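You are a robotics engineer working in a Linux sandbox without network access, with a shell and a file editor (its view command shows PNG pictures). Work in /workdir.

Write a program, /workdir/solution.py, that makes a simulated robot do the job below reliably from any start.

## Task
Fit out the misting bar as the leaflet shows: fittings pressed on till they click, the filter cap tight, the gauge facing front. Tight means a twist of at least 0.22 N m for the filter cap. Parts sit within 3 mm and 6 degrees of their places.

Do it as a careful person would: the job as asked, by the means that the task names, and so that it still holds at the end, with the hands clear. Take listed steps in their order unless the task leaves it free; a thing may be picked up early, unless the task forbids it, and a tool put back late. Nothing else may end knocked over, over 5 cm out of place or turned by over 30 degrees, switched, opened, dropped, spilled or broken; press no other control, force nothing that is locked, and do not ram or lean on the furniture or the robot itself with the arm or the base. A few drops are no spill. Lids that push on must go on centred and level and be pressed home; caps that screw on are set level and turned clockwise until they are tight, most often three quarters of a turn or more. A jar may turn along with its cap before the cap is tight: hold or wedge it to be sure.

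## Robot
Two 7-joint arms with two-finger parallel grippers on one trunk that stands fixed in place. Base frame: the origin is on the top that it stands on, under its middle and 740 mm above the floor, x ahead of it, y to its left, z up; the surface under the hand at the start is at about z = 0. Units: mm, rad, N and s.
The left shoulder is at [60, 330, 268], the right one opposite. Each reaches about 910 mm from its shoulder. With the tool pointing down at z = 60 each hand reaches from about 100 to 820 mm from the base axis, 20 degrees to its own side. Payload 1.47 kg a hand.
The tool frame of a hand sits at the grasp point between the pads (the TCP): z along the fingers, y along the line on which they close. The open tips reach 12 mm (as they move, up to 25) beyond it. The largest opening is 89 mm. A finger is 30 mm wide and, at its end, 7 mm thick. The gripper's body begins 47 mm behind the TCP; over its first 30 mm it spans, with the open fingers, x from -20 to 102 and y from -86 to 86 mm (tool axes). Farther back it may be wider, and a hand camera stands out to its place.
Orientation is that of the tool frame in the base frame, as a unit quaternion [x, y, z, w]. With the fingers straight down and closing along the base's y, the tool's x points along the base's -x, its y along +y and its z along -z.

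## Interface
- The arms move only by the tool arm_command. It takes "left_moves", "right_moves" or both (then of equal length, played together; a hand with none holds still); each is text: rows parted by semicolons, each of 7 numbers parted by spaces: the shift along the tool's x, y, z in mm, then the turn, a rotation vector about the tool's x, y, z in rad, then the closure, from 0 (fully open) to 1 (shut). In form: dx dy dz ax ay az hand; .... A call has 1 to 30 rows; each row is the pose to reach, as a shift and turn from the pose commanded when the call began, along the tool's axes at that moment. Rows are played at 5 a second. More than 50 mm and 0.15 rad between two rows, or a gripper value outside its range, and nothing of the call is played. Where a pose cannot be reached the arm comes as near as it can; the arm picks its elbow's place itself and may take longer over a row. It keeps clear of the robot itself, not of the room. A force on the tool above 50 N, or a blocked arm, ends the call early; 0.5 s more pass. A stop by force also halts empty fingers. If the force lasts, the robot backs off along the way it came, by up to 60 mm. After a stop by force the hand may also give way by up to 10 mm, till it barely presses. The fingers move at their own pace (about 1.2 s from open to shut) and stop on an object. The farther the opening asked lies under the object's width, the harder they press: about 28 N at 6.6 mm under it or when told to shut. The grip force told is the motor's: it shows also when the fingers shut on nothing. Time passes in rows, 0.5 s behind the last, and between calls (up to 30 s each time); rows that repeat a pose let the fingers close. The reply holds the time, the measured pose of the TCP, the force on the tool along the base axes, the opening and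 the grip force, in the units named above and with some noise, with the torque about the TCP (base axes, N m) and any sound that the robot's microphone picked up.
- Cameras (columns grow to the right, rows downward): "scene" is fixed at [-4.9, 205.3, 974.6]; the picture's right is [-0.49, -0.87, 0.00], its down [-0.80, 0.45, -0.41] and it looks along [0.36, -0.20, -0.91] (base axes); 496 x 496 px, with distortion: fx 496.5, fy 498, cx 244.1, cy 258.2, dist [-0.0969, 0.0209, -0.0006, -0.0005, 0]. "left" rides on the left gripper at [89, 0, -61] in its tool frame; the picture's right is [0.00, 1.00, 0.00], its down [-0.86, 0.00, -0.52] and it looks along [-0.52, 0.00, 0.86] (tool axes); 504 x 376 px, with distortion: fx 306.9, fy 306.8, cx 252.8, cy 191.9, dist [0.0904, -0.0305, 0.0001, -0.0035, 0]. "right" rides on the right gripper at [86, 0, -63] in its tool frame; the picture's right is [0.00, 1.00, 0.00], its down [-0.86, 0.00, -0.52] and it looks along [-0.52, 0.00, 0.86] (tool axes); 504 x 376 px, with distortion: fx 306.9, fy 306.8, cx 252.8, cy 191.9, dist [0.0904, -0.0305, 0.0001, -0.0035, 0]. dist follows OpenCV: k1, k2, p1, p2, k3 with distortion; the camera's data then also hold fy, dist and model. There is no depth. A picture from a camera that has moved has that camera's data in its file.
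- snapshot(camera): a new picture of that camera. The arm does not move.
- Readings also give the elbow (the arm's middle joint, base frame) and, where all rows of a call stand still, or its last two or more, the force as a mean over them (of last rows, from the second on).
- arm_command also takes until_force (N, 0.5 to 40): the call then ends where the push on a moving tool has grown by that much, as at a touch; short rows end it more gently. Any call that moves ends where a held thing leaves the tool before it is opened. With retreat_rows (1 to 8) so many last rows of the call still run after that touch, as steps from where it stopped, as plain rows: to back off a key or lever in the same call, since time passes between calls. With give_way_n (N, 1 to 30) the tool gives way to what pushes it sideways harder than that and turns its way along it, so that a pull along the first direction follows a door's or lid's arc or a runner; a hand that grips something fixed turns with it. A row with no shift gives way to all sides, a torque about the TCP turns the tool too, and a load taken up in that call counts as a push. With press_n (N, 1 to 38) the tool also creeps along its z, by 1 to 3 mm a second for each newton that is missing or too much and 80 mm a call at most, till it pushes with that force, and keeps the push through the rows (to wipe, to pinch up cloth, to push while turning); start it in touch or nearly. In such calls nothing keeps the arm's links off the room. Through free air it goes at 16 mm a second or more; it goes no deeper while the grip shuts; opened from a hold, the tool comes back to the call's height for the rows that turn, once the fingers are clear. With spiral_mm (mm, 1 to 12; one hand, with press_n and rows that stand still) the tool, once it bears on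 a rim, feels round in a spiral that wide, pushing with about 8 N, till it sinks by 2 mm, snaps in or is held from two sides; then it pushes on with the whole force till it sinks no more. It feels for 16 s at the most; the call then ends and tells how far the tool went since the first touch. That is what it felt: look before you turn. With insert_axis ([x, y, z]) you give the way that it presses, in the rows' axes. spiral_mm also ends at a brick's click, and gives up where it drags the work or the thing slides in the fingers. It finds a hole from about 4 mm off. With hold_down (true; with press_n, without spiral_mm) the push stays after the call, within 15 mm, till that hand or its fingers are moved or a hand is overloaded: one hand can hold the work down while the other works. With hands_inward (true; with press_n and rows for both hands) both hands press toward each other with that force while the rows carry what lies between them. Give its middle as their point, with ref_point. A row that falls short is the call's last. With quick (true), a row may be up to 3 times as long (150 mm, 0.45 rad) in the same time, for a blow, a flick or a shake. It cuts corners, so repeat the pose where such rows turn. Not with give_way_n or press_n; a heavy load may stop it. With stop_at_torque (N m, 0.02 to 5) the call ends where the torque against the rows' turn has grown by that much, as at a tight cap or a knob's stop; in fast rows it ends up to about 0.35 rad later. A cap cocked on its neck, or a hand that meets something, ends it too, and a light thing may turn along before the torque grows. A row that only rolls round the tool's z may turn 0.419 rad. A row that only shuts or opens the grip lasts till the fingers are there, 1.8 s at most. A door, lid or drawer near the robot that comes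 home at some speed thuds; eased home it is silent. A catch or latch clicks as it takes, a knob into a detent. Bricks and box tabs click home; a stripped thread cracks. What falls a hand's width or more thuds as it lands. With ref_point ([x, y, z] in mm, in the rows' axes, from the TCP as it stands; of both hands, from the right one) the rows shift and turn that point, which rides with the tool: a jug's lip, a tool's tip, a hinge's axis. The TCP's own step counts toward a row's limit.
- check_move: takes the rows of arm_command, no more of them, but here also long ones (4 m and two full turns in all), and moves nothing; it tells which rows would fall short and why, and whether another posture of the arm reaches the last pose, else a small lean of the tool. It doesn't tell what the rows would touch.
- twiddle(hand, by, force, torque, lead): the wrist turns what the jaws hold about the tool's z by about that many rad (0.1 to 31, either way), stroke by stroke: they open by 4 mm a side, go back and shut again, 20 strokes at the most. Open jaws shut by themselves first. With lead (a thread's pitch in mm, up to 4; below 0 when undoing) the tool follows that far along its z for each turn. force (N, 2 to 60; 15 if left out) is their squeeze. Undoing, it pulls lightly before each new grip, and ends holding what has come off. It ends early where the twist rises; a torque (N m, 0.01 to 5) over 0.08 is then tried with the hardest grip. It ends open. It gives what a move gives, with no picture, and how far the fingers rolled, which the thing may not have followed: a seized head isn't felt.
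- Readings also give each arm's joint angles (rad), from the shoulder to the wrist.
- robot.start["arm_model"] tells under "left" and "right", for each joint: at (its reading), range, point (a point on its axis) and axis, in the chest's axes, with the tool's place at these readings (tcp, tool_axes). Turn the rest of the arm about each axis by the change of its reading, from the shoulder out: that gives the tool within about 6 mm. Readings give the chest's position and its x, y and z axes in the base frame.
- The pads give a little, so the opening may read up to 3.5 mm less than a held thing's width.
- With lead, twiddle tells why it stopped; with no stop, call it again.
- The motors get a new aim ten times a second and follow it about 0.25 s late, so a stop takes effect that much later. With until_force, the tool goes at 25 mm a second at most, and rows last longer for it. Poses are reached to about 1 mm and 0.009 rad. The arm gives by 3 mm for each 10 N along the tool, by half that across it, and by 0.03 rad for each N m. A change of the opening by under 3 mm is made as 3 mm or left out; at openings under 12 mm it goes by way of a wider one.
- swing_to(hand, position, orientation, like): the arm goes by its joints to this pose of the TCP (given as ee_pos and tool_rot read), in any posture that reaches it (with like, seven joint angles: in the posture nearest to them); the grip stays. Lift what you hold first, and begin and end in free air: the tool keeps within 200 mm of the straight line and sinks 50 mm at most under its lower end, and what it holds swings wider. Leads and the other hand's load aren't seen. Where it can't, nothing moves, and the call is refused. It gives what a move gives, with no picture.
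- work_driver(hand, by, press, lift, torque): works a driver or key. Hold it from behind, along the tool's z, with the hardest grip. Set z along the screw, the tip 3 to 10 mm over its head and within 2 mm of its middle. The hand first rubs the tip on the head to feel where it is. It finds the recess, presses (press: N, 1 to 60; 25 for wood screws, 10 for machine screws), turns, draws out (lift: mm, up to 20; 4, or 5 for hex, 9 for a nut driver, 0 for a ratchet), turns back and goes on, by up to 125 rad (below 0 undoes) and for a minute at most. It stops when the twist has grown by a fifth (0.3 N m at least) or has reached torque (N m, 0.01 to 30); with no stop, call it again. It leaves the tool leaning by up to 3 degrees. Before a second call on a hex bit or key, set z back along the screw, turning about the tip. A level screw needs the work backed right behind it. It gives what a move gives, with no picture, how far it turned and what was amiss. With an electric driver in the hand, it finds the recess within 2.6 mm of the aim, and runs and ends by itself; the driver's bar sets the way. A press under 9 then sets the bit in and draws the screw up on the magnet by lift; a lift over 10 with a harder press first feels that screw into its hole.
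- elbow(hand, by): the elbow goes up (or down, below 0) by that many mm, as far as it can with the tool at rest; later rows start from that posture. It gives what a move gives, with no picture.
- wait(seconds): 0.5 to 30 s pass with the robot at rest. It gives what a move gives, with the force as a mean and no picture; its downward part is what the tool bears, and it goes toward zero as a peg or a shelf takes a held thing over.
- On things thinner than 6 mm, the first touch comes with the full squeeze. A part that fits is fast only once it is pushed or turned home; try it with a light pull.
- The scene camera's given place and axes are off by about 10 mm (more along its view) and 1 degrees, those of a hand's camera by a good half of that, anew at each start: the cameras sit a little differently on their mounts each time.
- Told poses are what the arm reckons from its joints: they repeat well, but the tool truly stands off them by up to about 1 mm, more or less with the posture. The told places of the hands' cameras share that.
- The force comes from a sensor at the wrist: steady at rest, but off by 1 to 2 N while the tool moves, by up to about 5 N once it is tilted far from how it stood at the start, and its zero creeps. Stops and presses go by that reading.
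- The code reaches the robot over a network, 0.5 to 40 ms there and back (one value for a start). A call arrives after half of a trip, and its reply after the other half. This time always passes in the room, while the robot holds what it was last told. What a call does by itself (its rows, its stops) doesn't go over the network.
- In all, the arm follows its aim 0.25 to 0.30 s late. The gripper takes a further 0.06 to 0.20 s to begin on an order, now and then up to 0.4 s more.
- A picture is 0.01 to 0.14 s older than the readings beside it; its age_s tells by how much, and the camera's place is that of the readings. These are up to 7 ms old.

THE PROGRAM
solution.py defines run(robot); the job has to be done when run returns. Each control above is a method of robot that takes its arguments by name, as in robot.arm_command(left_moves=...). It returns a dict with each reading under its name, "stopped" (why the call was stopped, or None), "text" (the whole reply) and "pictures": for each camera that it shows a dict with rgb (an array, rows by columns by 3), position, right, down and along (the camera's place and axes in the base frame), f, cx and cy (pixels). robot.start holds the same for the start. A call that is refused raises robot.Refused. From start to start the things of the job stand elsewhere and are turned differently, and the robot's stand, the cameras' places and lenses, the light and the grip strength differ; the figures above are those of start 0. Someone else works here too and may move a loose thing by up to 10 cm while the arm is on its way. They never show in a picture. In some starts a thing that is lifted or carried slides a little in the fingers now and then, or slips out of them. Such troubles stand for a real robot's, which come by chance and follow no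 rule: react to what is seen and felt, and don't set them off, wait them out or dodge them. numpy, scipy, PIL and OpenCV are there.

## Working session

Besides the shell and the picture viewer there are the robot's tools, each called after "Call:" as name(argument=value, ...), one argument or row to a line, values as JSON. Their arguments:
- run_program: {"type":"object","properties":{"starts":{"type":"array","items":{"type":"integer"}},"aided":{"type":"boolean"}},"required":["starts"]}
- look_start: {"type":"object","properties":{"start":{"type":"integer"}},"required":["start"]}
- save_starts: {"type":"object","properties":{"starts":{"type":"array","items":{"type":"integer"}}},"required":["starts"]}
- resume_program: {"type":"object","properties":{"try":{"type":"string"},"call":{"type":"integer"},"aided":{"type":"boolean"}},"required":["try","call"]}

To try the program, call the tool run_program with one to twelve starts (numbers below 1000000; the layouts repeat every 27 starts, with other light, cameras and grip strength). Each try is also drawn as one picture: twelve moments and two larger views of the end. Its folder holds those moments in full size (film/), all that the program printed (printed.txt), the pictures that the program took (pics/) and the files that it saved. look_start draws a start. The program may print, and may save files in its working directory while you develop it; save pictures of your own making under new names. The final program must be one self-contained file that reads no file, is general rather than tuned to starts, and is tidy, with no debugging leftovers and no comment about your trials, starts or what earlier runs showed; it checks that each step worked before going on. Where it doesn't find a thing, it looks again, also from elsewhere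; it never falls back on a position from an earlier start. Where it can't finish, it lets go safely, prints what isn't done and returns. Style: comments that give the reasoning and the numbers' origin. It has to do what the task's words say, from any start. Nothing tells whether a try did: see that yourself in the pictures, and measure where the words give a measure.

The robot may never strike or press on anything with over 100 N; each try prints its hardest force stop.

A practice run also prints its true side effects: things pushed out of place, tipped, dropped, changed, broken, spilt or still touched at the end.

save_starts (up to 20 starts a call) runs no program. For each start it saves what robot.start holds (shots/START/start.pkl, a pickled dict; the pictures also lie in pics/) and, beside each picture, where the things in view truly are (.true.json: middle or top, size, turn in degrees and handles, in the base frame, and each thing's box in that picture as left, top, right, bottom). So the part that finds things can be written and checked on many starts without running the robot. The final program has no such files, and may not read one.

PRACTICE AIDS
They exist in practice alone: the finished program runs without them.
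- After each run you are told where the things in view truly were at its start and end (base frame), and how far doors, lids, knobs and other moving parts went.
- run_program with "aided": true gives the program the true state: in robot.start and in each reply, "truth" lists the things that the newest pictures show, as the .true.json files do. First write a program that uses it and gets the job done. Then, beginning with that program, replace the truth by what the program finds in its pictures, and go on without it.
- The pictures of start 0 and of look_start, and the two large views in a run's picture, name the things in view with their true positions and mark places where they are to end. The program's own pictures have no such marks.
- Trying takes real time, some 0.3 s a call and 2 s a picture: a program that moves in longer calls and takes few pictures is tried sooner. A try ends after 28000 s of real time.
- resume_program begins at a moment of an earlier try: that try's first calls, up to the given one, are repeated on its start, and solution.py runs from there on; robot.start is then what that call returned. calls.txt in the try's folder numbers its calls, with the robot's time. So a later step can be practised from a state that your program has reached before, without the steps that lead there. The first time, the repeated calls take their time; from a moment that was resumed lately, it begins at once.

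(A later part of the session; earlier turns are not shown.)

```bash
cd /workdir; cat src/h_job.py
```

```text
# --------------------------------------------------------------------------------------
# The job.
# --------------------------------------------------------------------------------------

# Where a part goes, in the stand's frame: its foot when home; how far above that the foot first
# meets the mouth, is surely inside it, and is let go; the yaws that will do; and the push that
# may be used to get it there. That stays under the 15 N at which a chamfer shoves the stand aside,
# but a nozzle is tight from its mouth on, and takes up to half of its fit's 45 N before it holds.
ANY_YAW = circle(24)
Seat = namedtuple("Seat", "foot mouth inside loose yaws push", defaults=(ANY_YAW, 13))
SPIGOT_HOME, NOZZLE_DEPTH = 37.2, 9.2


def socket(x, y):
    return Seat((x, y, SPIGOT_HOME), RING_TOP - SPIGOT_HOME, 7.0, 2.0)


SEATS = {  # in the leaflet's order
    **{f"{colour} riser": socket(RINGS[colour], ROW) for colour in RISERS},
    **{f"{colour} nozzle": Seat((RINGS[colour], ROW, SPIGOT_HOME + tall - NOZZLE_DEPTH), NOZZLE_DEPTH, 6.0, 1.0, push=22) for colour, tall in RISERS.items()},
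    "stopper": socket(RINGS["white"], ROW),
    "screen": Seat((HOUSING, -ROW, 35), 39, 34, 18),
    "cap": Seat((HOUSING, -ROW, 63), 22, 13, 7),  # it passes over the screen and bears 10 mm above home
    "coupling": Seat((INLET, -ROW, 44), 18, 13.5, 10),
    "tap": Seat((TAP_STEM, -ROW, 47), 10.5, 5.5, 2.0, circle(6)),
    "gauge": socket(GAUGE_SOCKET, -ROW),
}
NEEDS = {**{f"{colour} nozzle": f"{colour} riser" for colour in RISERS}, "cap": "screen"}
AWKWARD = 7.0  # the cost of a plan with a level hand, or with several joints near their limits
SIGHTING_GAP = 20.0  # between a foot and its mouth, so that pictures from the side tell them apart
HARDEST_PUSH = 46.5  # push fits take up to 45 N, and the arm stops itself at 50
PITCH, STROKE = 3.0, -150 * DEG  # the cap's thread; clockwise from above
TIGHT = 0.36  # N m: well over the 0.22 asked for, and under the 0.6 at which the pads slip


# For turning the gauge: the pads on its two faces, 5 mm past the middle of the dial.
DIAL_HOLDS = [Hold(pose(DIAL[:3, 3]) @ turn(UP, flip) @ turn(Y, lean * DEG) @ pose(UP * (5 + tip_reach(20))) @ FINGERS_DOWN, 20, 32, 32, 0)
              for lean in (0, -20, 20, -35, 35) for flip in (0, np.pi)]


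class Fitter(Bench):
    """Takes the parts to the stand and makes them fast."""

    def __init__(self, robot):
        super().__init__(robot)
        self.yaws = {name: seat.yaws for name, seat in SEATS.items()}

    def home(self, part, rise=0.0):
        return self.stand.pose @ pose(np.add(SEATS[part.name].foot, rise * UP))

    def seat_goals(self, part):
        """The poses in which a part may be let go on the stand, and their costs. Where the
        fingers can't follow a spigot all the way in, it drops the rest by itself."""
        rise, yaw = grid([0, 4, 7.5] if part.spigot else [0], self.yaws[part.name])
        return raised(self.home(part, SEATS[part.name].loose) @ turn(UP, yaw), rise), 0.25 * rise

    def arrive(self, way):
        """Goes to a perch straight above a way's pose, high enough to pass over the stand."""
        hand, hand.aim = way.hand, way.frame @ way.hold.tool
        joints = hand.chain.perch(way.joints, OVER_STAND - HOVER - min(way.frame[2, 3], (way.frame @ way.hold.tool)[2, 3] - 25))
        if not (self.go(hand, joints) or self.go(hand, way.joints)):
            raise Setback(f"no free way for the {hand.side} hand")
        if hand.part is None:
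            hand.grip(way.opening)

    def leave(self):
        self.hand.rise(OVER_STAND + 25 - min(self.hand.pose[2, 3], self.hand.foot_height + 25))

    # ---- Taking and carrying

    def take(self, part, way):
        hand, hold = way.hand, way.hold
        part.pose, hand.taken = way.frame, part
        self.arrive(way)
        for height in (45, 30):
            self.check_surroundings(part.middle, part)
            tool = part.pose @ hold.tool
            if self.space(hand, part).round_hand(tool[None], way.opening)[0] < -1:
                raise Setback(f"no room to take the {part.name} after all")
            hand.lower(backed(tool, height))
        touched = hand.feel(tool, 4)
        if hand.pose[2, 3] > tool[2, 3] + 2.5:  # held up by something, or by the robot's care for itself
            raise Setback(f"the fingers don't get down to the {part.name}")
        if touched:
            hand.glide(raised(hand.pose, 0.7))
        hand.grip(0)
        # The pads give by up to 3.5 mm, and a nozzle's hexagon may lie flats or corners out.
        if not -4.5 < hand.gap - hold.width < 3:
            raise Setback(f"the fingers did not close on the {part.name} as planned")
        # The pads centre and square the part; only its place along them is as it lay.
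        slack = step_of(inverse(hand.pose) @ tool) * [1, 0, 1, 0, 1, 0]
        hand.part, hand.hold, hand.grasp, hand.origin = part, hold, twist(slack) @ inverse(hold.tool), part.pose
        part.pose, part.mounted = None, None
        self.link.sounds.clear()
        hand.glide(backed(hand.pose, 30), 8)
        self.leave()

    def bring_over(self, goals, level, focus=None):
        """Takes what is held over the best of the goals that `goals()` gives, and down till its
        origin is at a level. Returns that goal, the opening to let go with and a last picture."""
        hand, part = self.hand, self.hand.part
        for _ in range(3):
            # What was planned with 1 mm to spare still holds when the grasp is that much off.
            way, = best_ways(hand, self.space(hand), [hand.hold._replace(tool=inverse(hand.grasp))], *goals(), MARGIN - 2.5)
            if way is None:
                break
            chosen = np.abs(goals()[0] - way.frame).sum((1, 2)).argmin()
            self.arrive(way)
            try:
                self.check_surroundings(way.frame[:3, 3], focus)
                hand.lower(raised(goals()[0][chosen], level - way.frame[2, 3]) @ inverse(hand.grasp))
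                view = self.check_surroundings(way.frame[:3, 3], focus)
                return goals()[0][chosen], way.opening, view
            except Moved as trouble:
                self.leave()
                self.catch_up(trouble.things)
                self.park(self.other(hand))
                self.hand = hand
        raise Setback(f"the {part.name} can't be brought to its place as it is held")

    def sight_load(self, own_view):
        """Measures how the held part stands over its seat. The hand's own camera sees it too
        nearly from above for that, so the other hand looks from new sides till the foot's place
        is sure. Returns False if it can't be made out; it then keeps the grasp it was thought to have."""
        hand, part, others = self.hand, self.hand.part, self.things(self.stand)
        taken, grasp = [own_view], hand.grasp
        usable = list(filter(None, [own_view.of_load(part, self.stand, others)]))
        try:
            while len(taken) < 5 and (view := self.watch(taken)):
                taken.append(view)
                usable += filter(None, [view.of_load(part, self.stand, others)])
                if len(usable) >= 2:
                    found, score = locate_load(usable, part, hand.grasp)
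                    grasp = found if score > MATCHED else hand.grasp
                    if len(usable) >= 3 and score > 0.35 and doubt(usable, part.shape, grasp) < 0.3:
                        break
        finally:
            self.park(self.other(hand))
        seen, hand.grasp = grasp is not hand.grasp, grasp
        return seen

    def set_down(self, tool, hardest):
        """Lowers what is held by touch; returns how far the hand stays above the pose given.
        Stopped in a chamfer, it gives way to the side and pushes on, ever harder up to a limit."""
        hand = self.hand
        free = hand.force
        for force in (7, 7, *range(7, hardest, 3), *[hardest] * 3) if hand.feel(tool, 4, 2) and hardest else ():
            push, above = hand.force - free, hand.pose[2, 3] - tool[2, 3]
            if above < 1 or self.clicked():
                break
            hand.shift(0.25 * push * [1, 1, 0] - min(0.5 * (force - push[2]), 2.5) * UP)
        if length(hand.force - free) > 3:
            hand.relax()
        return hand.pose[2, 3] - tool[2, 3]

    def let_go(self, opening):
        hand = self.hand
        hand.grip(max(opening, hand.gap + 6))
        part, hand.part = hand.part, None
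        if part is not None and part.mounted is None:
            part.pose = hand.pose @ hand.grasp
        hand.glide(raised(hand.pose, 20), 8)
        self.leave()
        if part is not None and self.space(hand).round_hand(hand.pose[None], 0)[0] > 0:
            hand.grip(0)
            if hand.gap > 8:  # it has toppled and wedged itself between the pads
                hand.part, part.pose, part.mounted = part, None, None
                raise Setback(f"the {part.name} has not left the fingers")

    def lay_down(self, frames):
        """Puts what is held down in one of these poses, on the table or in a rack."""
        hand, part = self.hand, self.hand.part
        racked = part.spigot > 0 and frames[0, 2, 2] > 0.96 and Space(self.things()).ground(frames[0, :3, 3]) == RACK_TOP
        goal, opening, _ = self.bring_over(lambda: (frames, 0.0), frames[0, 2, 3] + 10 + part.spigot * racked)
        if self.set_down(raised(goal, 0 if racked else -25) @ inverse(hand.grasp), 13 * racked) > (8 if racked else 33):
            self.leave()
            raise Setback(f"the {part.name} can't be put down there")
        self.let_go(opening)
        self.find(part)

    def insert(self, part):
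        """Lowers what is held into its seat as far as it goes without force, and lets go."""
        hand, seat = self.hand, SEATS[part.name]
        mouth = seat.foot[2] + seat.mouth
        for attempt in range(5):
            goal, opening, view = self.bring_over(lambda: self.seat_goals(part), mouth + SIGHTING_GAP, self.stand)
            seen = self.sight_load(view)
            tool = goal @ inverse(hand.grasp)
            if not seen:  # another side is tried before it goes by touch alone
                hand.mishaps.append(hand.aim)
            # A part that has slid far in the fingers needs a new plan and a new look.
            as_planned = angle(tool[:3, 2], hand.pose[:3, 2]) < 8 * DEG and self.space(hand).round_hand(tool[None], hand.gap)[0] > MARGIN - 3
            if as_planned and (seen or attempt > 0):
                hand.lower(raised(tool, mouth + 5 - goal[2, 3]))
                short = self.set_down(tool, seat.push)
                if short < 1.5 or goal[2, 3] + short < seat.foot[2] + seat.inside or self.clicked():
                    part.mounted = inverse(self.stand.pose) @ raised(goal, short)
                    self.restack()
                    if part.name == "cap":
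                        self.start_thread(part, opening)
                    return self.let_go(opening)
                hand.mishaps.append(hand.aim)
            self.leave()
        raise Setback(f"the {part.name} does not find its seat")

    def start_thread(self, cap, opening):
        """Up to a quarter turn under a light push, so that the cap has caught before it is let go."""
        hand = self.hand
        free, = free_turns(hand, self.space(hand, cap), hand.pose[None], hand.joints[None], np.array([opening]), cap.middle, -90 * DEG)
        hand.shift(-2.5 * UP)
        hand.swivel(-free, cap.middle, stop_at_torque=0.25)

    def lay_out(self, part, limit, hemmed_in):
        """A plan to lay a part out anew, so that it can then be mounted for less than the limit:
        the way to take it and the poses to put it in. None if there is no such plan."""
        plans = []
        for rest in resting_poses(self, part):
            way = best_move(self, part, part.pose, rest @ part.twins)
            then = way and best_move(self, part, rest, *self.seat_goals(part))
            if then and max(way.cost, then.cost) < limit:
                plans.append((way.cost + then.cost, way, rest @ part.twins))
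            if len(plans) == 4:
                break
        if not plans and hemmed_in:  # then it is just fetched out into the open as it lies
            for place in free_places(self, part, part.middle):
                frames = put_at(place + 6 * UP, part, turn(UP, circle(12)) @ part.pose)
                way = best_move(self, part, part.pose, (frames[:, None] @ part.twins).reshape(-1, 4, 4))
                plans += [(way.cost, way, (frames[:, None] @ part.twins).reshape(-1, 4, 4))] if way else []
        return min(plans, key=lambda plan: plan[0])[1:] if plans else None

    def mount(self, part):
        """Brings a part to its seat. If it lies badly, it is first laid out anew, or else a
        neighbour that is in the way."""
        moved = []
        for _ in range(5):
            if part.name == "gauge":
                self.choose_yaws(part)
            way = best_move(self, part, part.pose, *self.seat_goals(part))
            if way is None:
                part.holds += chance_holds(self, part)
            if way is None or (way.cost > AWKWARD and part not in moved):
                near = [p for p in self.parts if p.pose is not None and p.mounted is None and length(p.middle - part.middle) < 110]
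                near = [part] if way else sorted(set(near) - set(moved) | {part}, key=lambda p: length(p.middle - part.middle))
                plans = ((p, self.lay_out(p, way.cost - 1.5 if way else np.inf, not way and p not in moved)) for p in near)
                mover, plan = next(((p, plan) for p, plan in plans if plan), (None, None))
                if plan:
                    self.take(mover, plan[0])
                    self.lay_down(plan[1])
                    moved.append(mover)
                    continue
            if way:
                self.take(part, way)
                return self.insert(part)
            break
        part.whereabouts, part.pose = part.middle, None  # it may have been seen wrongly
        raise Setback(f"the {part.name} can't be got hold of")

    # ---- Making fast

    def come_over(self, part, way):
        """Goes over a mounted part and sights the stand from there; returns the tool's goal."""
        self.arrive(way)
        before = self.stand.pose
        self.check_surroundings(part.middle, self.stand)
        return self.stand.pose @ inverse(before) @ way.frame @ way.hold.tool

    def touch_top(self, part):
        """Sets shut fingertips on a mounted part, and so finds out how high it stands. Returns
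        their pose on it when it is home, or None if it is not in its seat after all."""
        seat = SEATS[part.name]
        way = self.best_way_on(part, pressing_holds(part), self.home(part) @ turn(UP, ANY_YAW))
        hand = way.hand
        tool = self.come_over(part, way)
        hand.lower(raised(tool, min(seat.mouth, 22) + 8))
        self.free = hand.force
        touched, above = hand.feel(raised(tool, -7), 3, 2), hand.pose[2, 3] - tool[2, 3]
        touched &= above > -4.2  # the tap's bare stem ends 5.5 mm under its grip's top
        part.mounted[2, 3] = seat.foot[2] + above
        self.restack()
        if touched and above < seat.inside + 3:
            return tool
        # It has gone, or it stands on the rim and is to be taken from there.
        part.whereabouts, part.pose, part.mounted = part.middle, part.pose if touched else None, None

    def in_seat(self, part):
        found = self.touch_top(part) is not None
        self.leave()
        return found

    def best_way_on(self, part, holds, frames):
        ways = [cheapest(best_ways(hand, self.space(hand, part), holds, frames, 0.4 * (hand is not self.hand))) for hand in self.hands]
        if not any(ways):
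            raise Setback(f"no hand gets at the {part.name} on the stand")
        return cheapest(ways)

    def press(self, part):
        """Pushes a part home with the fingertips, in steps of about 5 N, till it clicks. The
        arm drifts sideways as it pushes, so each step also steers back onto the axis."""
        tool, hand = self.touch_top(part), self.hand
        if tool is None:
            raise Setback(f"the {part.name} is not in its seat")
        limit, lowest = (8, 1.2) if part.name == "screen" else (HARDEST_PUSH, -5)  # the screen only slides in
        start, given, stopped = hand.pose[:3, 3], np.zeros(3), None
        for _ in range(30):
            push, height = hand.force - self.free, hand.pose[2, 3] - tool[2, 3]
            if self.clicked() or push[2] > limit or height < lowest:
                break
            step = (start - hand.pose[:3, 3] + 0.35 * push) * [1, 1, 0] - UP * min(3.5, (limit + 1.5 - push[2]) * 0.45)
            given += step
            if stopped := hand.shift(step):
                given[:] = 0  # a stop takes the push back by itself
                break
        # Without a click, it must have been at its height when home from the first, and stand firm there.
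        firm = (stopped or push[2] > limit) and start[2] - tool[2, 3] < min(0.8, height + 1.2)
        done = height < 1.8 if part.name == "screen" else self.clicked() or firm
        hand.shift(10 * UP - given, 5)
        self.leave()
        if not done:
            raise Setback(f"the {part.name} did not click")

    def clicked(self):
        return any("snap" in sound or "click" in sound for sound in self.link.sounds)

    def ways_to_turn(self, part, holds, frames, by):
        """The ways to hold a part on the stand for a turn, each with how much of it it allows."""
        options = []
        for hand in self.hands:
            space = self.space(hand, part)
            which, where, tools, opening, cost = clear_ways(space, holds, frames, 0.0)
            joints, strain = hand.chain.postures(tools, space, HOVER)
            cost += 0.3 * strain + 0.3 * (hand is not self.hand) + hand.distrust(tools)
            narrow = np.array([hold.narrow for hold in holds])[which]
            free = free_turns(hand, space, tools, joints, narrow, frames[0, :3, 3], by)
            options += [(Way(cost[k] + 3 * (abs(by) - free[k]), hand, holds[which[k]], frames[where[k]], joints[k], narrow[k]), free[k])
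                        for k in np.flatnonzero(np.isfinite(cost) & (free > min(abs(by) - 0.01, 20 * DEG)))]
        return options

    def grip_to_turn(self, part, holds, by):
        """Takes hold of a mounted part in the way that allows most of a turn; returns that way
        and how far it allows."""
        options = self.ways_to_turn(part, holds, part.pose @ part.twins, by)
        if not options:
            if part.name == "gauge":  # it is still loose, and can be put in anew
                part.mounted = None
            raise Setback(f"no hand gets at the {part.name} to turn it")
        way, free = min(options, key=lambda option: option[0].cost)
        tool = self.come_over(part, way)
        way.hand.lower(raised(tool, 25))
        way.hand.lower(tool, 4)
        way.hand.grip(0)
        if abs(way.hand.gap - way.hold.width) > 4:
            raise Setback(f"the fingers did not close on the {part.name}")
        return way, np.sign(by) * free

    def screw_on(self, cap):
        """Turns the cap down stroke by stroke till the twist rises, then degree by degree."""
        hold = Hold(pose(UP * (7 + tip_reach(48.4))) @ FINGERS_DOWN, 48.4, 57, 57, 0)
        _, stroke = self.grip_to_turn(cap, [hold], STROKE)
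        hand = self.hand
        start, lowest = hand.pose, (self.home(cap, -1) @ hold.tool)[2, 3]
        slack, twist_now, turned = hand.torque, 0.0, 0.0
        hand.shift(-2.5 * UP)  # a light push lets the thread take
        while twist_now < TIGHT and turned < 5.5 * 2 * np.pi:
            sink = min(-stroke / (2 * np.pi) * PITCH, max(hand.pose[2, 3] - lowest, 0))
            if hand.roll(-stroke, sink, stop_at_torque=0.25):
                # A stop springs back a little, so the twist is read at rest.
                for _ in range(14):
                    hand.play([[0, 0, 0, 0, 0, 1 * DEG]] * 3)
                    twist_now = max(twist_now, hand.torque - slack)
                    if twist_now > TIGHT:
                        break
            turned += angle(start[:3, 0], hand.pose[:3, 0])
            if twist_now > 0.27:  # tight enough, even if a weak grip slips before TIGHT
                break
            hand.grip(hold.narrow)
            hand.roll(-angle(start[:3, 0], hand.pose[:3, 0]), pace=0.4)
            hand.glide(pose((*start[:2, 3], hand.pose[2, 3]), start[:3, :3]))
            slack = hand.torque
            hand.grip(0)
        self.let_go(hold.narrow)
        if not self.in_seat(cap) or cap.mounted[2, 3] > SEATS["cap"].foot[2] + 2.5 or twist_now < 0.27:
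            raise Setback(f"the cap is not tight and down: {twist_now:.2f} N m")

    def read_dial(self, gauge):
        """The gauge's pose by a close look, with the side that shows the needle as its face."""
        across = gauge.pose[:3, 1]
        views = self.look_with_either(carry(gauge.pose, DIAL[:3, 3]), 190, 2, dislike=lambda sights: 8 * np.maximum(0.6 - np.abs(sights @ across), 0))
        others = self.things(gauge)
        frames = [fit(views, gauge.shape, gauge.pose @ turn(UP, by * DEG), np.array([1, 1, 2, 0.01, 0.01, 0.3]), others) for by in (0, -25, 25)]
        frame = max(frames, key=lambda frame: agreement(views, gauge.shape, frame, others)[0])
        votes = []
        for view in views:
            sign = 1 if (view.eye - frame[:3, 3]) @ frame[:3, 1] < 0 else -1
            face = frame @ turn(UP, np.pi * (sign < 0)) @ DIAL @ pose(10 * UP)
            if unit(view.eye - face[:3, 3]) @ face[:3, 2] > 0.33:
                # The needle is at least 19 % darker than the dial; the plain back varies by 2 %.
                votes.append(sign * (needle_contrast(view, face) - 0.07))
        if not votes or agreement(views, gauge.shape, frame, others)[0] < 0.24:
            raise Setback("the gauge's dial can't be made out")
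        return frame @ turn(UP, np.pi * (sum(votes) < 0))

    def choose_yaws(self, gauge):
        """The gauge is turned to the front once it is in its socket. Close to a column that can
        be done only from some yaws, and then its face has to be known before it is taken."""
        def turnable(yaw):
            return self.ways_to_turn(gauge, DIAL_HOLDS, self.home(gauge, 2) @ turn(UP, [yaw]), -yaw)

        yaws = [yaw for sense in (1, -1) for yaw in takewhile(turnable, sense * ANY_YAW[1:13])]
        if len(yaws) < 24:
            self.yaws["gauge"], gauge.pose = yaws or [0], self.read_dial(gauge)

    def note_yaw(self, gauge, yaw):
        gauge.mounted = pose(gauge.mounted[:3, 3]) @ turn(UP, yaw)
        self.restack()

    def face_front(self, gauge):
        """Turns the gauge, still loose in its socket. Pictures give its yaw only to 8 degrees,
        but flat pads on its two faces square it exactly. So the hand's yaw is taken for the
        gauge's, and the last look only shows that the face is in front and not the back."""
        squared = False
        for _ in range(6):
            yaw = heading((inverse(self.stand.pose) @ self.read_dial(gauge))[:3, 0])
            self.note_yaw(gauge, yaw)
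            if squared and abs(yaw) < 20 * DEG:
                return
            way, free = self.grip_to_turn(gauge, DIAL_HOLDS, -yaw)
            hand = way.hand

            def held_yaw(near):
                held = inverse(self.stand.pose) @ hand.pose @ inverse(way.hold.tool)
                return near + (heading(held[:3, 0]) - near + np.pi / 2) % np.pi - np.pi / 2

            yaw = held_yaw(yaw)
            by = np.clip(-yaw, -abs(free) - 2 * DEG, abs(free) + 2 * DEG)
            hand.swivel(by, gauge.middle, stop_at_torque=0.2)
            yaw = held_yaw(yaw + by)
            squared = abs(yaw) < 1.5 * DEG
            self.note_yaw(gauge, yaw)
            self.let_go(way.opening)
        raise Setback("the gauge does not turn to the front")

    # ---- Setbacks

    def ways_back(self):
        """Where what is held may be put: upright where it stood, or else on a free place with the
        hand leaning as when it took it, which is sure to keep the fingers off the table."""
        hand, part = self.hand, self.hand.part
        if hand.origin[2, 2] > 0.96 and hand.origin[2, 3] < RACK_TOP:
            yield hand.origin @ part.twins
        for place in free_places(self, part, hand.origin[:3, 3]):
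            yield put_at(place + 10 * UP, part, turn(UP, ANY_YAW) @ hand.origin @ hand.hold.tool @ hand.grasp)

    def free_hand(self):
        """Gets the hand empty and clear."""
        hand = self.hand
        if hand.part is None and hand.opening == 0 and hand.gap > 3:
            hand.grip(hand.gap + 8)
        hand.shift(10 * UP)
        self.leave()
        for frames in self.ways_back() if hand.part else ():
            try:
                return self.lay_down(frames)
            except Setback:
                if hand.part is None:
                    return
        if hand.part:
            place = next(free_places(self, hand.part, hand.pose[:3, 3]), hand.origin[:3, 3])
            hand.play(hand.rows_to(pose((place - carry(hand.pose @ hand.grasp, hand.part.shape.middle)) * [1, 1, 0]) @ hand.pose, 30))
            hand.feel(raised(hand.pose, -hand.foot_height - 10), 3, 12)
            self.let_go(hand.hold.narrow)

    def recover(self, part, trouble):
        """Frees the hand and finds out where the things now are that were being handled."""
        hand, moved = self.hand, getattr(trouble, "things", [])
        hand.mishaps += [] if moved else [hand.aim]
        self.free_hand()
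        self.catch_up(moved)
        if hand.taken in self.parts and hand.taken is not part and hand.taken.mounted is None:
            self.catch_up([hand.taken])
        hand.taken, seat = None, SEATS[part.name]
        place = part.whereabouts if part.pose is None else part.middle
        from_seat = np.inf if place is None else length((place - self.home(part)[:3, 3])[:2])
        if isinstance(trouble, (Slipped, Lost)) and part.pose is None and from_seat < 50:  # it may have dropped into its seat
            part.mounted = pose(np.add(seat.foot, seat.loose * UP))
            self.restack()
        if part.mounted is not None:
            self.in_seat(part)
        elif part.pose is not None and part not in moved and from_seat > 3:
            self.find(part)

    def make_fast(self, part):
        """Takes a part from whatever state it is in to its finished one, as a piece of the stand."""
        if part.pose is None:
            self.find(part)
        if part.mounted is None:
            self.mount(part)
        if part.name == "gauge":
            self.face_front(part)
        if part.name == "cap":
            self.screw_on(part)
        else:
            self.press(part)
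        part.mounted[2, 3] = SEATS[part.name].foot[2]
        self.stand.reshape(self.stand.shape.joined(part.shape, part.mounted))
        self.parts.remove(part)

    def fit_out(self, part):
        """Does a part's step, taking it up again after each setback; returns whether it is done."""
        self.link.sounds.clear()
        self.steady.clear()
        for hand in self.hands:
            hand.mishaps.clear()
        trouble, searches = None, 0
        for _ in range(10):
            try:
                if trouble:
                    self.recover(part, trouble)
                self.make_fast(part)
                return True
            except (Setback, self.robot.Refused) as setback:
                trouble = setback
                print(f"{part.name}: {trouble}")
                searches += isinstance(trouble, Lost)
                if searches == 3:
                    break
        self.free_hand()
        return False

    def work(self, undone):
        """Does the job, and strikes each part off the list once it is fast."""
        for part in self.parts:
            part.holds = holds_on(part)
        self.survey()
        parts = {part.name: part for part in self.parts}
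        for name in SEATS:
            if NEEDS.get(name) not in undone and self.fit_out(parts[name]):
                undone.remove(name)
        for hand in self.hands:
            self.park(hand)


def run(robot):
    undone = list(SEATS)
    try:
        Fitter(robot).work(undone)
    except (Setback, robot.Refused) as trouble:
        print(f"Stopped: {trouble}")
    print("Not done: " + ", ".join(undone) if undone else "The misting bar is fitted out.")
```

```bash
cd /workdir; cat src/g_plan.py src/f_bench.py | head -c 29000
```

```text
# --------------------------------------------------------------------------------------
# Planning holds. The hand always comes straight down and leaves straight up, but it may
# lean: a part that lies is taken by a corner of the pads with the hand leaning one way,
# and stands upright once the hand leans the other way.
# --------------------------------------------------------------------------------------

Hold = namedtuple("Hold", "tool width narrow wide cost")  # the tool's pose in the part's frame; three openings
Way = namedtuple("Way", "cost hand hold frame joints opening")  # a hold on a part that is in the pose `frame`
MARGIN = 1.0  # the least room that is planned for round the fingers


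def pad_contact(shape, tips):
    """For fingertips in each pose: the width that the pads meet, its middle along the closing
    line, the whole part's half width about that, the size of the contact and its place."""
    points = carry(inverse(tips), shape.points)
    x, y, z = np.moveaxis(points, -1, 0)
    # The hand may be over 1 mm off: what could be met sets the width, what surely is sets the size.
    between = (np.abs(x) < PAD_HALF + 1.5) & (z < 1.5)
    on_pad = (np.abs(x) < PAD_HALF - 1) & (z < -1) & (z > 1 - PAD_LENGTH)
    starts = np.flatnonzero(np.diff(shape.owner, prepend=-1))
    sides, sizes = [], []
    for out in (y, -y):
        sides.append(np.max(out, 1, where=between, initial=-99))
        crest = out > np.maximum.reduceat(out, starts, 1)[:, shape.owner] - 0.25
        touched = on_pad & crest & (out > sides[-1][:, None] - 0.7)  # the pads give by about that
        extent = [np.max(v, 1, where=touched, initial=-99) - np.min(v, 1, where=touched, initial=99) for v in (x, z)]
        sizes.append(np.hypot(*np.maximum(extent, 0)))
    middle = (sides[0] - sides[1]) / 2
    place = touched @ shape.points / np.maximum(touched.sum(1), 1)[:, None]
    return sides[0] + sides[1], middle, np.abs(y - middle[:, None]).max(1), np.minimum(*sizes), place


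def sound_holds(part, tips, overlap, kinds):
    """Of fingertips in these poses on a part, the best sound hold of each kind, both ways round."""
    width, middle, half, size, place = pad_contact(part.shape, tips)
    tools = tips @ pose(np.outer(middle, Y) - np.outer(tip_reach(width), UP))
    narrow, wide = 2 * half + 6, np.minimum(2 * half + 13, WIDEST)
    # A long contact keeps the part from swivelling; a short lever keeps its foot on aim.
    cost = 10 / np.maximum(size, 1) + 4 / overlap + length(place - part.shape.middle) / 80 + place[:, 2] / 150
    alone = Space([], np.insert(part.shape.points[::5], 3, 0, axis=1), -np.inf)
    good = np.flatnonzero((size > 3.9) & (narrow < WIDEST))
    good = good[np.argsort(cost[good])]
    good = good[np.unique(np.column_stack([kinds, width.round()])[good], axis=0, return_index=True)[1]]
    good = good[alone.beside_hand(tools[good], narrow[good]) > 2.9]
    return [Hold(tools[k] @ turn(UP, flip), width[k], narrow[k], wide[k], cost[k]) for k in good for flip in (0, np.pi)]


def holds_on(part):
    """The usual holds on a part. The pads' leading corner reaches past its axis by some
    overlap at some station, or else the pads close on its two ends."""
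    tall, overlaps = part.shape.corners[:, 2].max(), [4, 5.5, 7, 9, 11.5, 15]
    spacing = 1 + tall // 60
    roll, lean, overlap, station = grid(part.rolls, np.array([0, 15, 30, 37, 45, 60, 75, 90]) * DEG, overlaps, np.arange(3, tall + 25, spacing))
    corners = pose(np.outer(overlap, X) + np.outer(station, UP)) @ turn(Y, -lean)
    tips = turn(UP, roll) @ corners @ pose(-PAD_HALF * X) @ FINGERS_DOWN
    kinds = np.column_stack([roll, lean, overlap, station // (5 * spacing)])
    # For getting a part out of a corner, the hand may also lean a little from the foot's side.
    turned_round = (lean > 50 * DEG) & (lean < 80 * DEG)
    tips = np.concatenate([tips, turn(UP, roll[turned_round]) @ pose(tall * UP) @ turn(X, np.pi) @ turn(UP, -roll[turned_round]) @ tips[turned_round]])
    kinds = np.vstack([kinds, kinds[turned_round] * [1, -1, 1, 1]])
    roll, overlap, aside = grid(part.rolls, overlaps, [0, -5, 5, -9, 9])
    tips = np.concatenate([tips, turn(UP, roll) @ pose(np.outer(overlap, X) + np.outer(aside, Y), np.column_stack([Y, UP, X]))])
    kinds = np.vstack([kinds, np.column_stack([roll, roll - 9, overlap, aside])])
    return sound_holds(part, tips, kinds[:, 2], kinds)


def pressing_holds(part):
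    """Shut fingertips on a part's top: flat on it or, leaning, by the middle of an edge. Only
    their long edges span the screen's bore."""
    height, edges = part.shape.corners[:, 2].max(), [(X, 6.5 * Y)] + [(Y, -PAD_HALF * X)] * (part.name != "screen")
    tips = [pose()] + [turn(axis, side * lean * DEG) @ pose(side * edge) for lean in (10, 20, 30) for side in (1, -1) for axis, edge in edges]
    return [Hold(pose(height * UP) @ tip @ FINGERS_DOWN @ pose(-tip_reach(0) * UP), 0, 0, 0, 4 * angle(tip[:3, 2], UP)) for tip in tips]


def lean_cost(tools):
    """A leaning hand is less exact, and sees little with its camera on the under side. One that
    lies nearly level sweeps low over the table and is a last resort."""
    lean = angle(tools[..., :3, 2], -UP)
    cost = 0.5 * (lean / (45 * DEG)) ** 2 + 0.3 * np.maximum(-tools[..., 2, 0], 0) + 4 * (lean > 62 * DEG)
    return np.where(lean < 95 * DEG, cost, np.inf)


def clear_ways(space, holds, frames, costs, margin=MARGIN):
    """Tries each hold on a part in each pose. Returns the pairs that leave room: their holds'
    and poses' numbers, the tool's poses, the openings to come with and the costs."""
    which, where = grid(range(len(holds)), range(len(frames)))
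    tools, width, narrow, wide, _ = (np.array(column)[which] for column in zip(*holds))
    tools = frames[where] @ tools
    cost = np.broadcast_to(costs, len(frames))[where] + lean_cost(tools)
    live = np.flatnonzero(np.isfinite(cost))
    for gap in (width, narrow):
        live = live[space.under_hand(tools[live], gap[live]) > margin - 0.1]
    for gap, height in ((narrow, 0), (width, 0), (narrow, 10), (narrow, 30), (narrow, HOVER)):
        room = space.beside_hand(backed(tools[live], height), gap[live], 10)
        cost[live] += 0.6 * (1 - room / 10) ** 2
        cost[live] += np.maximum(MARGIN - room, 0)
        live = live[room > margin]
    tools, narrow, wide = tools[live], narrow[live], wide[live]
    roomy = (space.under_hand(tools, wide) > 0.9) & (space.beside_hand(tools, wide, 10) > 3)
    return which[live], where[live], tools, np.where(roomy, wide, narrow), cost[live] + 0.3 * ~roomy


def best_ways(hand, space, holds, frames, costs=0.0, margin=MARGIN):
    """For each hold the best way to have it on a part in one of these poses, or None."""
    ways = [None] * len(holds)
    which, where, tools, opening, cost = clear_ways(space, holds, frames, costs, margin)
    joints, strain = hand.chain.postures(tools, space, HOVER)
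    # A wrist near the other shoulder hems in the arm that is to look on.
    crowding = np.clip((280 - length(carry(tools, WRIST) - hand.chain.shoulder * [1, -1, 1])) / 80, 0, 2)
    cost = cost + 0.6 * strain + crowding + hand.distrust(tools)
    for k in np.argsort(-cost):
        if np.isfinite(cost[k]):
            ways[which[k]] = Way(cost[k], hand, holds[which[k]], frames[where[k]], joints[k], opening[k])
    return ways


def cheapest(ways):
    return min(filter(None, ways), key=lambda way: way.cost, default=None)


def best_move(bench, part, frame, goals, costs=0.0):
    """The best way to take a part that is in a pose, such that the same hold brings it to one
    of the goals."""
    starts = frame @ part.twins
    tools = np.array([hold.tool for hold in part.holds])
    spaces = {hand: bench.space(hand, part) for hand in bench.hands}
    # What a hold costs at the least lets the search stop early; fingertips under the table rule it out.
    placed = starts[:, None] @ tools
    tips = carry(placed, [(-PAD_HALF, 0, 25), (PAD_HALF, 0, 25)])
    least = np.where((tips[..., 2] - Space(bench.things()).ground(tips)).min(-1) > 0, lean_cost(placed), np.inf).min(0)
    least += [hold.cost for hold in part.holds] + lean_cost(goals[:, None] @ tools).min(0)
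    order = [k for k in np.argsort(least) if np.isfinite(least[k])]
    best = None
    for first in range(0, len(order), 16):
        if best and best.cost < least[order[first]] + 1:
            break
        for hand in bench.hands:
            takes = list(filter(None, best_ways(hand, spaces[hand], [part.holds[k] for k in order[first:first + 16]], starts)))
            puts = best_ways(hand, spaces[hand], [take.hold for take in takes], goals, costs) if takes else []
            extra = 0.15 * (hand is not bench.hand)  # changing hands takes time
            best = cheapest([best] + [take._replace(cost=take.cost + put.cost + take.hold.cost + extra) for take, put in zip(takes, puts) if put])
    return best


def chance_holds(bench, part):
    """More holds, drawn at random, for a part that lies where few of the usual ones have room."""
    count, space, half = 60000, Space(bench.things(part)), part.shape.middle[2]
    station, aside, overlap = RANDOM.uniform((-half, -PAD_HALF, 4), (half, PAD_HALF, 15), (count, 3)).T
    roll = RANDOM.choice(part.rolls, count) + RANDOM.choice(heading(part.twins[:, :3, 0]), count)
    across = RANDOM.random(count) < 0.6  # the others close on its two ends
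    tips = pose(np.outer(half + station * across, UP)) @ turn(UP, roll) @ turn(X, 90 * DEG * ~across)
    tips = tips @ turn(Y, RANDOM.uniform(-np.pi, np.pi, count)) @ pose(np.outer(aside, X) + np.outer(overlap, UP))
    # Most have no room even for shut fingers, which is quickly told.
    tools = part.pose @ tips @ pose(-tip_reach(0) * UP)
    likely = np.flatnonzero(lean_cost(tools) < 4)
    likely = likely[space.under_hand(tools[likely], 0) > MARGIN]
    likely = likely[space.beside_hand(tools[likely], 0, 2) > MARGIN][:3000]
    holds = sound_holds(part, tips[likely], np.minimum(overlap, PAD_HALF + 1 - np.abs(aside))[likely], likely)
    ways = [way for hand in bench.hands if holds for way in best_ways(hand, bench.space(hand, part), holds, part.pose[None]) if way]
    return [way.hold for way in sorted(ways, key=lambda way: way.cost + way.hold.cost)[:48]]


def free_places(bench, part, near):
    """The three best level places for putting a part down: roomy, near a point and the stand,
    well away from the robot's columns, and not far out, where a part could roll off the table."""
    space = Space(bench.things(part))
    places = np.column_stack(grid(np.arange(200, 460, 15), np.arange(-500, 501, 15), [0.]))
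    places[:, 2] = space.ground(places)
    room, elbow_room = space.from_balls(np.insert(places, 3, 0, axis=1)[:, None]), Space([], floor=-np.inf).round_points(places)
    rating = np.minimum(room, 80) + 0.4 * np.minimum(elbow_room, 210) - 0.04 * (length(places - near) + length(places - bench.stand.middle))
    rating -= 0.15 * np.maximum(np.abs(places[:, 1]) - 300, 0)
    rating[room < part.shape.middle[2] + 20] = -np.inf
    for _ in range(3):
        if np.isfinite(rating.max()):
            place = places[rating.argmax()]
            rating[length(places - place) < 100] = -np.inf
            yield place


def put_at(place, part, frames):
    """A part's poses in these orientations, with its middle over a place and its lowest point on it."""
    lowest = carry(frames, part.shape.corners)[..., 2].min(-1)
    return pose(place - carry(frames, part.shape.middle) * [1, 1, 0] - np.multiply.outer(lowest, UP)) @ frames


def resting_poses(bench, part):
    """Poses in which a part may be laid out anew: upright, unless it is tall, or lying."""
    under = -Y if part.name == "gauge" and part.pose[2, 1] > 0 else Y  # a dial can't be turned over in one go
    lying = twist(np.r_[0, 0, 0, swivel(part.rests[(part.rests @ under).argmax()], -UP)])
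    stances = [pose()[None]] * int(part.shape.middle[2] < 30) + [turn(UP, circle(8)[[0, 4, 7, 5, 6, 1, 3, 2]]) @ lying]
    return [frame for frames in stances for place in free_places(bench, part, part.middle) for frame in put_at(place, part, frames)]


def free_turns(hand, space, tools, joints, gap, pivot, by):
    """For a hand in each pose and posture, how much of a turn about the vertical through a
    pivot its surroundings and its joints allow. Near the last joint's limit the robot would
    contort its elbow, so 0.35 rad are kept spare there."""
    free, live, joints = np.zeros(len(tools)), np.arange(len(tools)), joints.copy()
    for turned in np.linspace(0, by, 2 + int(abs(by) / (6 * DEG))):
        poses = about(pivot, np.r_[0, 0, 0, UP * turned]) @ tools[live]
        joints[live], good = hand.chain.solve(poses, joints[live])
        good &= np.isfinite(hand.chain.strain(joints[live])) & (np.abs(joints[live, 6]) < hand.chain.high[6] - 0.35)
        good &= (space.round_hand(poses, gap[live]) > 2) & (hand.chain.room(joints[live], space) > 3)
        live = live[good]
        free[live] = abs(turned)
        if not len(live):
            break
    return free


# --------------------------------------------------------------------------------------
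# Knowing the table: the first survey, and keeping up with things that get moved.
# --------------------------------------------------------------------------------------

# Heights that the hands stay over while things are unaccounted for: the leaflet, the
# stand with its tallest riser and nozzle, and a riser in its rack.
OVER_LEAFLET, OVER_STAND, OVER_PARTS = 270.0, 210.0, 145.0
# How far a thing at rest may be from where it was seen: if it was left alone, and if nudged.
STAYED, NUDGED = np.array([2, 2, 1e-3, 1e-6, 1e-6, 0.5]), np.array([4, 4, 1e-3, 1e-6, 1e-6, 3])  # turns in mm at its far end
# The places that a search of the whole table looks at: its middle, then its rear and far sides.
SWEEP = np.array([(x, side * y, 0.) for x, y in ((300, 150), (300, 420), (30, 150), (30, 480), (540, 330)) for side in (1, -1)])
# The least merit of a real find. Steel scores low, and white has many look-alikes.
ENOUGH_MERIT = {"gauge": 0.3, "screen": 0.3, "stopper": 0.5, "leaflet": 0.33}


def believable(thing, score):
    return score > ENOUGH_MERIT.get(thing.name, 0.38)


class Bench:
    """The two hands and all that is known of the table. One hand works at a time."""

    def __init__(self, robot):
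        self.robot, self.link = robot, Link(robot)
        self.hands = [Hand(side, self.link) for side in ("left", "right")]
        self.hand = self.hands[1]  # the one at work
        self.stand, self.boards, self.leaflet, self.parts = make_things()
        self.clutter, self.floor = [], OVER_LEAFLET
        self.steady = set()  # things that were doubted at a glance and then found where they were

    def things(self, *but):
        everything = (self.stand, self.leaflet, *self.boards, *self.clutter, *self.parts)
        return [thing for thing in everything if thing.pose is not None and thing not in but]

    def other(self, hand):
        return self.hands[hand is self.hands[0]]

    def space(self, hand, *but, parked=True):
        """What a hand has to keep clear of, with the other arm at rest or else where it is."""
        other = self.other(hand)
        joints = other.rest_posture() if parked else other.joints
        return Space(self.things(*but), floor=self.floor, arm=other.as_obstacle(joints))

    def park(self, hand):
        """Takes an arm to its rest; where there is no way, it first goes back the way it came."""
        while np.abs(hand.rest_posture() - hand.joints).max() > 0.2:
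            space = self.space(hand, parked=False)
            if not (hand.travel(hand.rest_posture(), space) or hand.step_back(space)):
                raise Setback(f"the {hand.side} arm finds no way to its rest")
        hand.trail.clear()

    def go(self, hand, joints):
        """Makes a hand the one at work and takes it to a posture; returns whether it got there."""
        self.park(self.other(hand))
        self.hand = hand
        return hand.travel(joints, self.space(hand))

    def snap(self, hand):
        return View(self.robot.snapshot(camera=hand.side)["pictures"][hand.side], hand, self.hand)

    def look(self, hand, target, distance, count=1, dislike=lambda sights: 0):
        """Up to `count` pictures of a point from above and from different sides, from farther off if need be."""
        views, target = [], np.asarray(target, float)

        def rating(sights):
            alike = [np.maximum(0.7 - angle(sights, target - view.eye), 0) for view in views]
            slant = angle(sights, -UP)
            return np.where(slant < 53 * DEG, 1.5 * slant ** 2 + dislike(sights) + 5 * np.max(alike, 0, initial=0), np.inf)

        for _ in range(count):
            postures = (joints for farther in (1, 1.2, 1.45)
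                        for joints in hand.viewpoints(LOOKING_DOWN, target, [distance * farther], self.space(hand), rating))
            if any(self.go(hand, joints) for joints in postures):
                views.append(self.snap(hand))
        return views

    def side_views(self, earlier):
        """Postures in which the idle hand sees the working hand's load well: from low down and
        from a new side, past that hand and the stand, and not against the leaflet's drawings."""
        hand, watcher = self.hand, self.other(self.hand)
        points = carry(hand.pose @ hand.grasp, hand.part.inside[::3, :3])
        target = (points.mean(0) + (hand.pose @ hand.grasp)[:3, 3]) / 2
        gripper = Shape([block("none", corners[0], corners[-1]) for corners in np.sort(hand_corners(hand.gap), axis=1)])

        def meets(shape, frame, eye, reach=1):
            return struck(shape, carry(inverse(frame), eye), carry(inverse(frame), points), reach)

        def rating(sights):
            slant = angle(sights, -UP)
            cost = np.where((slant > 40 * DEG) & (slant < 76 * DEG), ((slant - 63 * DEG) / (20 * DEG)) ** 2, np.inf)
            for k in np.flatnonzero(np.isfinite(cost)):
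                eye = target - 250 * sights[k]
                cost[k] += 5 * np.mean(meets(gripper, hand.pose, eye) | meets(self.stand.shape, self.stand.pose, eye))
                cost[k] += np.mean(meets(self.leaflet.shape, self.leaflet.pose, eye, 4))
            for view in earlier:
                alike = sights @ unit(target - view.eye)
                cost += np.where(alike < 0.97, (2 if view.hand is hand else 4) * alike ** 4, np.inf)
            return cost

        return watcher.viewpoints(LOOKING_ACROSS, target, [225, 290, 370], self.space(watcher, parked=False), rating)

    def watch(self, earlier):
        """One more picture of the load, by the idle hand; None if that gets nowhere."""
        watcher = self.other(self.hand)
        for _ in range(2):  # from its rest it may get to a side that it can't get to directly
            if any(watcher.travel(joints, self.space(watcher, parked=False)) for joints in self.side_views(earlier)):
                return self.snap(watcher)
            self.park(watcher)

    def look_with_either(self, target, distance, count=1, **options):
        """The same by the hand at work, unless it cannot, or is empty and the other much nearer."""
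        far = [length(hand.chain.shoulder - target) - 200 * (hand is self.hand) - 1000 * bool(hand.part) for hand in self.hands]
        for k in np.argsort(far):
            views = self.look(self.hands[k], target, distance, count, **options)
            if views:
                return views
        return []

    def spot(self, views, thing, place=None, radius=190):
        """Searches the pictures for a thing, near a place or all over; returns whether it is found."""
        nearest = TABLE[0][0] if thing.flat else REAR_EDGE
        area = () if place is None else (np.maximum(place[:2] - radius, (nearest, -800)), place[:2] + radius)
        guess, thing.pose = thing.pose, None
        self.restack()
        frame, score = search(views, thing, self.things(), guess, *area) if views else (None, 0)
        if believable(thing, score):
            thing.pose = frame
            self.restack()
        return thing.pose is not None

    def restack(self):
        """What is mounted goes with the stand."""
        for part in self.parts:
            if part.mounted is not None:
                part.pose = None if self.stand.pose is None else self.stand.pose @ part.mounted

    def find(self, thing):
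        """Looks for a thing where it should be, then round that place, then over the whole table."""
        close = 320 if thing.flat else 230
        if thing.pose is not None:
            thing.whereabouts = thing.middle
            views = self.look_with_either(thing.middle, close, 3)
            frame, score = settle(views, thing, thing.pose, self.things(thing))
            if believable(thing, score) and apart(thing, frame, thing.pose) < 8:
                thing.pose = frame
            else:
                self.spot(views, thing, thing.whereabouts, 60)
        self.restack()
        floor = self.floor
        places = [thing.whereabouts] * (thing.whereabouts is not None) + list(SWEEP[:4] if thing.flat else SWEEP)
        try:
            for place in places:
                if thing.pose is None:
                    self.floor = max(floor, OVER_STAND if thing.flat else OVER_PARTS)
                    # The aim is a little different each time, so that a second search sees more.
                    views = self.look_with_either((place + RANDOM.uniform(-25, 25, 3)) * [1, 1, 0], RANDOM.uniform(330, 380), 3)
                    self.follow_boards(views, thing)
                    if self.spot(views, thing, place, 230):
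                        self.floor, place = floor, thing.middle
                        self.spot(self.look_with_either(place, close, 3) + views, thing, place, 190 if thing.flat else 60)
        finally:
            self.floor = floor
        if thing.pose is None:
            raise Lost(f"the {thing.name} is nowhere to be seen")

    def follow_boards(self, views, sought):
        """A part that has left its place may have taken its board along."""
        for board in self.boards * (not sought.flat):
            before, (share, shown) = board.pose, agreement(views, board.shape, board.pose)
            if shown > 1.2 and share < 0.35 and not self.spot(views, board, board.middle, 200):
                board.pose = before

    def catch_up(self, things):
        """Looks for things that may have left their places, the large ones first. A part that
        is lost holds up only its own step."""
        for thing in sorted(things, key=lambda thing: not thing.flat):
            before = thing.pose
            if thing.flat and before is not None:
                thing.whereabouts, thing.pose = thing.middle, None
            try:
                self.find(thing)
                if before is not None and apart(thing, thing.pose, before) < 4:
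                    self.steady.add(thing)
            except Lost:
                if thing.flat:
                    raise

    def still_there(self, view, thing, trust):
        """Fits a thing anew where it was last seen, and takes over that share of the change.
        False if the picture shows that place without it."""
        others, reach = self.things(thing), length(thing.shape.corners - thing.shape.middle).max()
        fits = []
        for spread in (STAYED, NUDGED):
            frame = fit([view], thing.shape, thing.pose, spread / [1, 1, 1, 1, 1, reach], others)
            fits.append((frame, *agreement([view], thing.shape, frame, others)))
        frame, share, shown = fits[int(fits[1][1] > fits[0][1] + 0.1)]
        if share > MATCHED and (thing.flat or apart(thing, frame, thing.pose) < 5):
            thing.pose = blend(thing.pose, frame, trust)
            self.restack()
            return True
        return shown < 0.5 or thing in self.steady

    def check_surroundings(self, place, focus):
        """One picture from where the hand is, to see that the things near a place are still there.
        For the part in focus it counts a little less than the many pictures before it."""
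        view = self.snap(self.hand)
        loose = [part for part in self.parts if part.pose is not None and part.mounted is None]
        near = [thing for thing in [self.stand, *loose] if length(thing.middle - place) < (260 if thing.flat else 130)]
        moved = [thing for thing in near if not self.still_there(view, thing, (thing is focus) * (1 if thing.flat else 0.3))]
        if moved:
            raise Moved(moved)
        return view

    def sightings(self, views):
        """The poses that single pictures give the stand, best first. Till the cameras are
        calibrated, pictures from different sides disagree too much to be used together."""
        found = sorted(((view, *sight_stand(view, self.stand)) for view in views), key=lambda f: -f[2])
        return [(view, frame) for view, frame, score in found if score > 0.4]

    def locate_stand(self, views):
        for y in (0, 250, -250, None):
            for _, frame in self.sightings(views):
                self.stand.pose = levelled(frame)
                return
            views = [] if y is None else self.look_with_either((300, y, 0), 460, 2)
        raise Lost("the stand is nowhere to be seen")

    def adjust_camera(self, hand):
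        """Calibrates a hand's camera on the stand; returns the pictures."""
        for _ in range(3):
            sightings = self.sightings(self.look(hand, self.stand.middle, 290, 5))
            views = [view for view, _ in sightings]
            if len(views) >= 3:
                reconcile(hand, sightings, self.stand)
                calibrate(hand, views, [self.stand])
                if all(agreement([view], self.stand.shape, self.stand.pose)[0] > 0.3 for view in views):
                    return views
            hand.correction = pose()
            self.locate_stand(views[-1:])
        raise Lost(f"the {hand.side} camera's pictures of the stand don't agree")

    def survey(self):
        """Finds the large things from high up, then each camera's true place, then the parts."""
        for hand in self.hands:
            hand.rise(350 - hand.pose[2, 3])
        views = [view for hand in self.hands[::-1] for y in (480, 250, 0) for view in self.look(hand, (360, y * hand.outward, 0), 480)]
        self.locate_stand(views)
        if not self.spot(views, self.leaflet, np.array([560, self.stand.pose[1, 3]]), 300):
            self.leaflet.whereabouts = self.stand.middle + 280 * X
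            self.find(self.leaflet)
        for hand, board in zip(self.hands, self.boards):
            if not self.spot(views, board, self.stand.middle + 330 * hand.outward * Y, 200):
                self.find(board)
        self.boards.sort(key=lambda board: -board.middle[1])  # they look alike, and a wide search finds either
        self.clutter, self.floor = [find_clutter(views, self.things())], OVER_PARTS
        for hand, board in zip(self.hands, self.boards):
            own = self.adjust_camera(hand) + self.look(hand, board.middle, 380, 4)
            choose_rack(own[-4:], board)
            calibrate(hand, own, [self.stand, board])
            hand.calibrated = True
            views += own
        self.clutter, middle = [], self.leaflet.middle[:2]
        self.leaflet.pose, _ = search(views, self.leaflet, self.things(), self.leaflet.pose, middle - 200, middle + 200)
        self.clutter = [find_clutter(views, self.things())]
        for part in self.parts:
            self.spot(views, part)
        self.floor = 0.0
        # The tilt of a part that an edge props up takes a closer look.
        self.catch_up([part for part in self.parts if part.pose is None or not self.at_rest(part)])

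    def at_rest(self, part):
        resting = laid_down(part, part.pose, Space(self.things(part)))
        return resting is not None and apart(part, resting, part.pose) < 0.5
```

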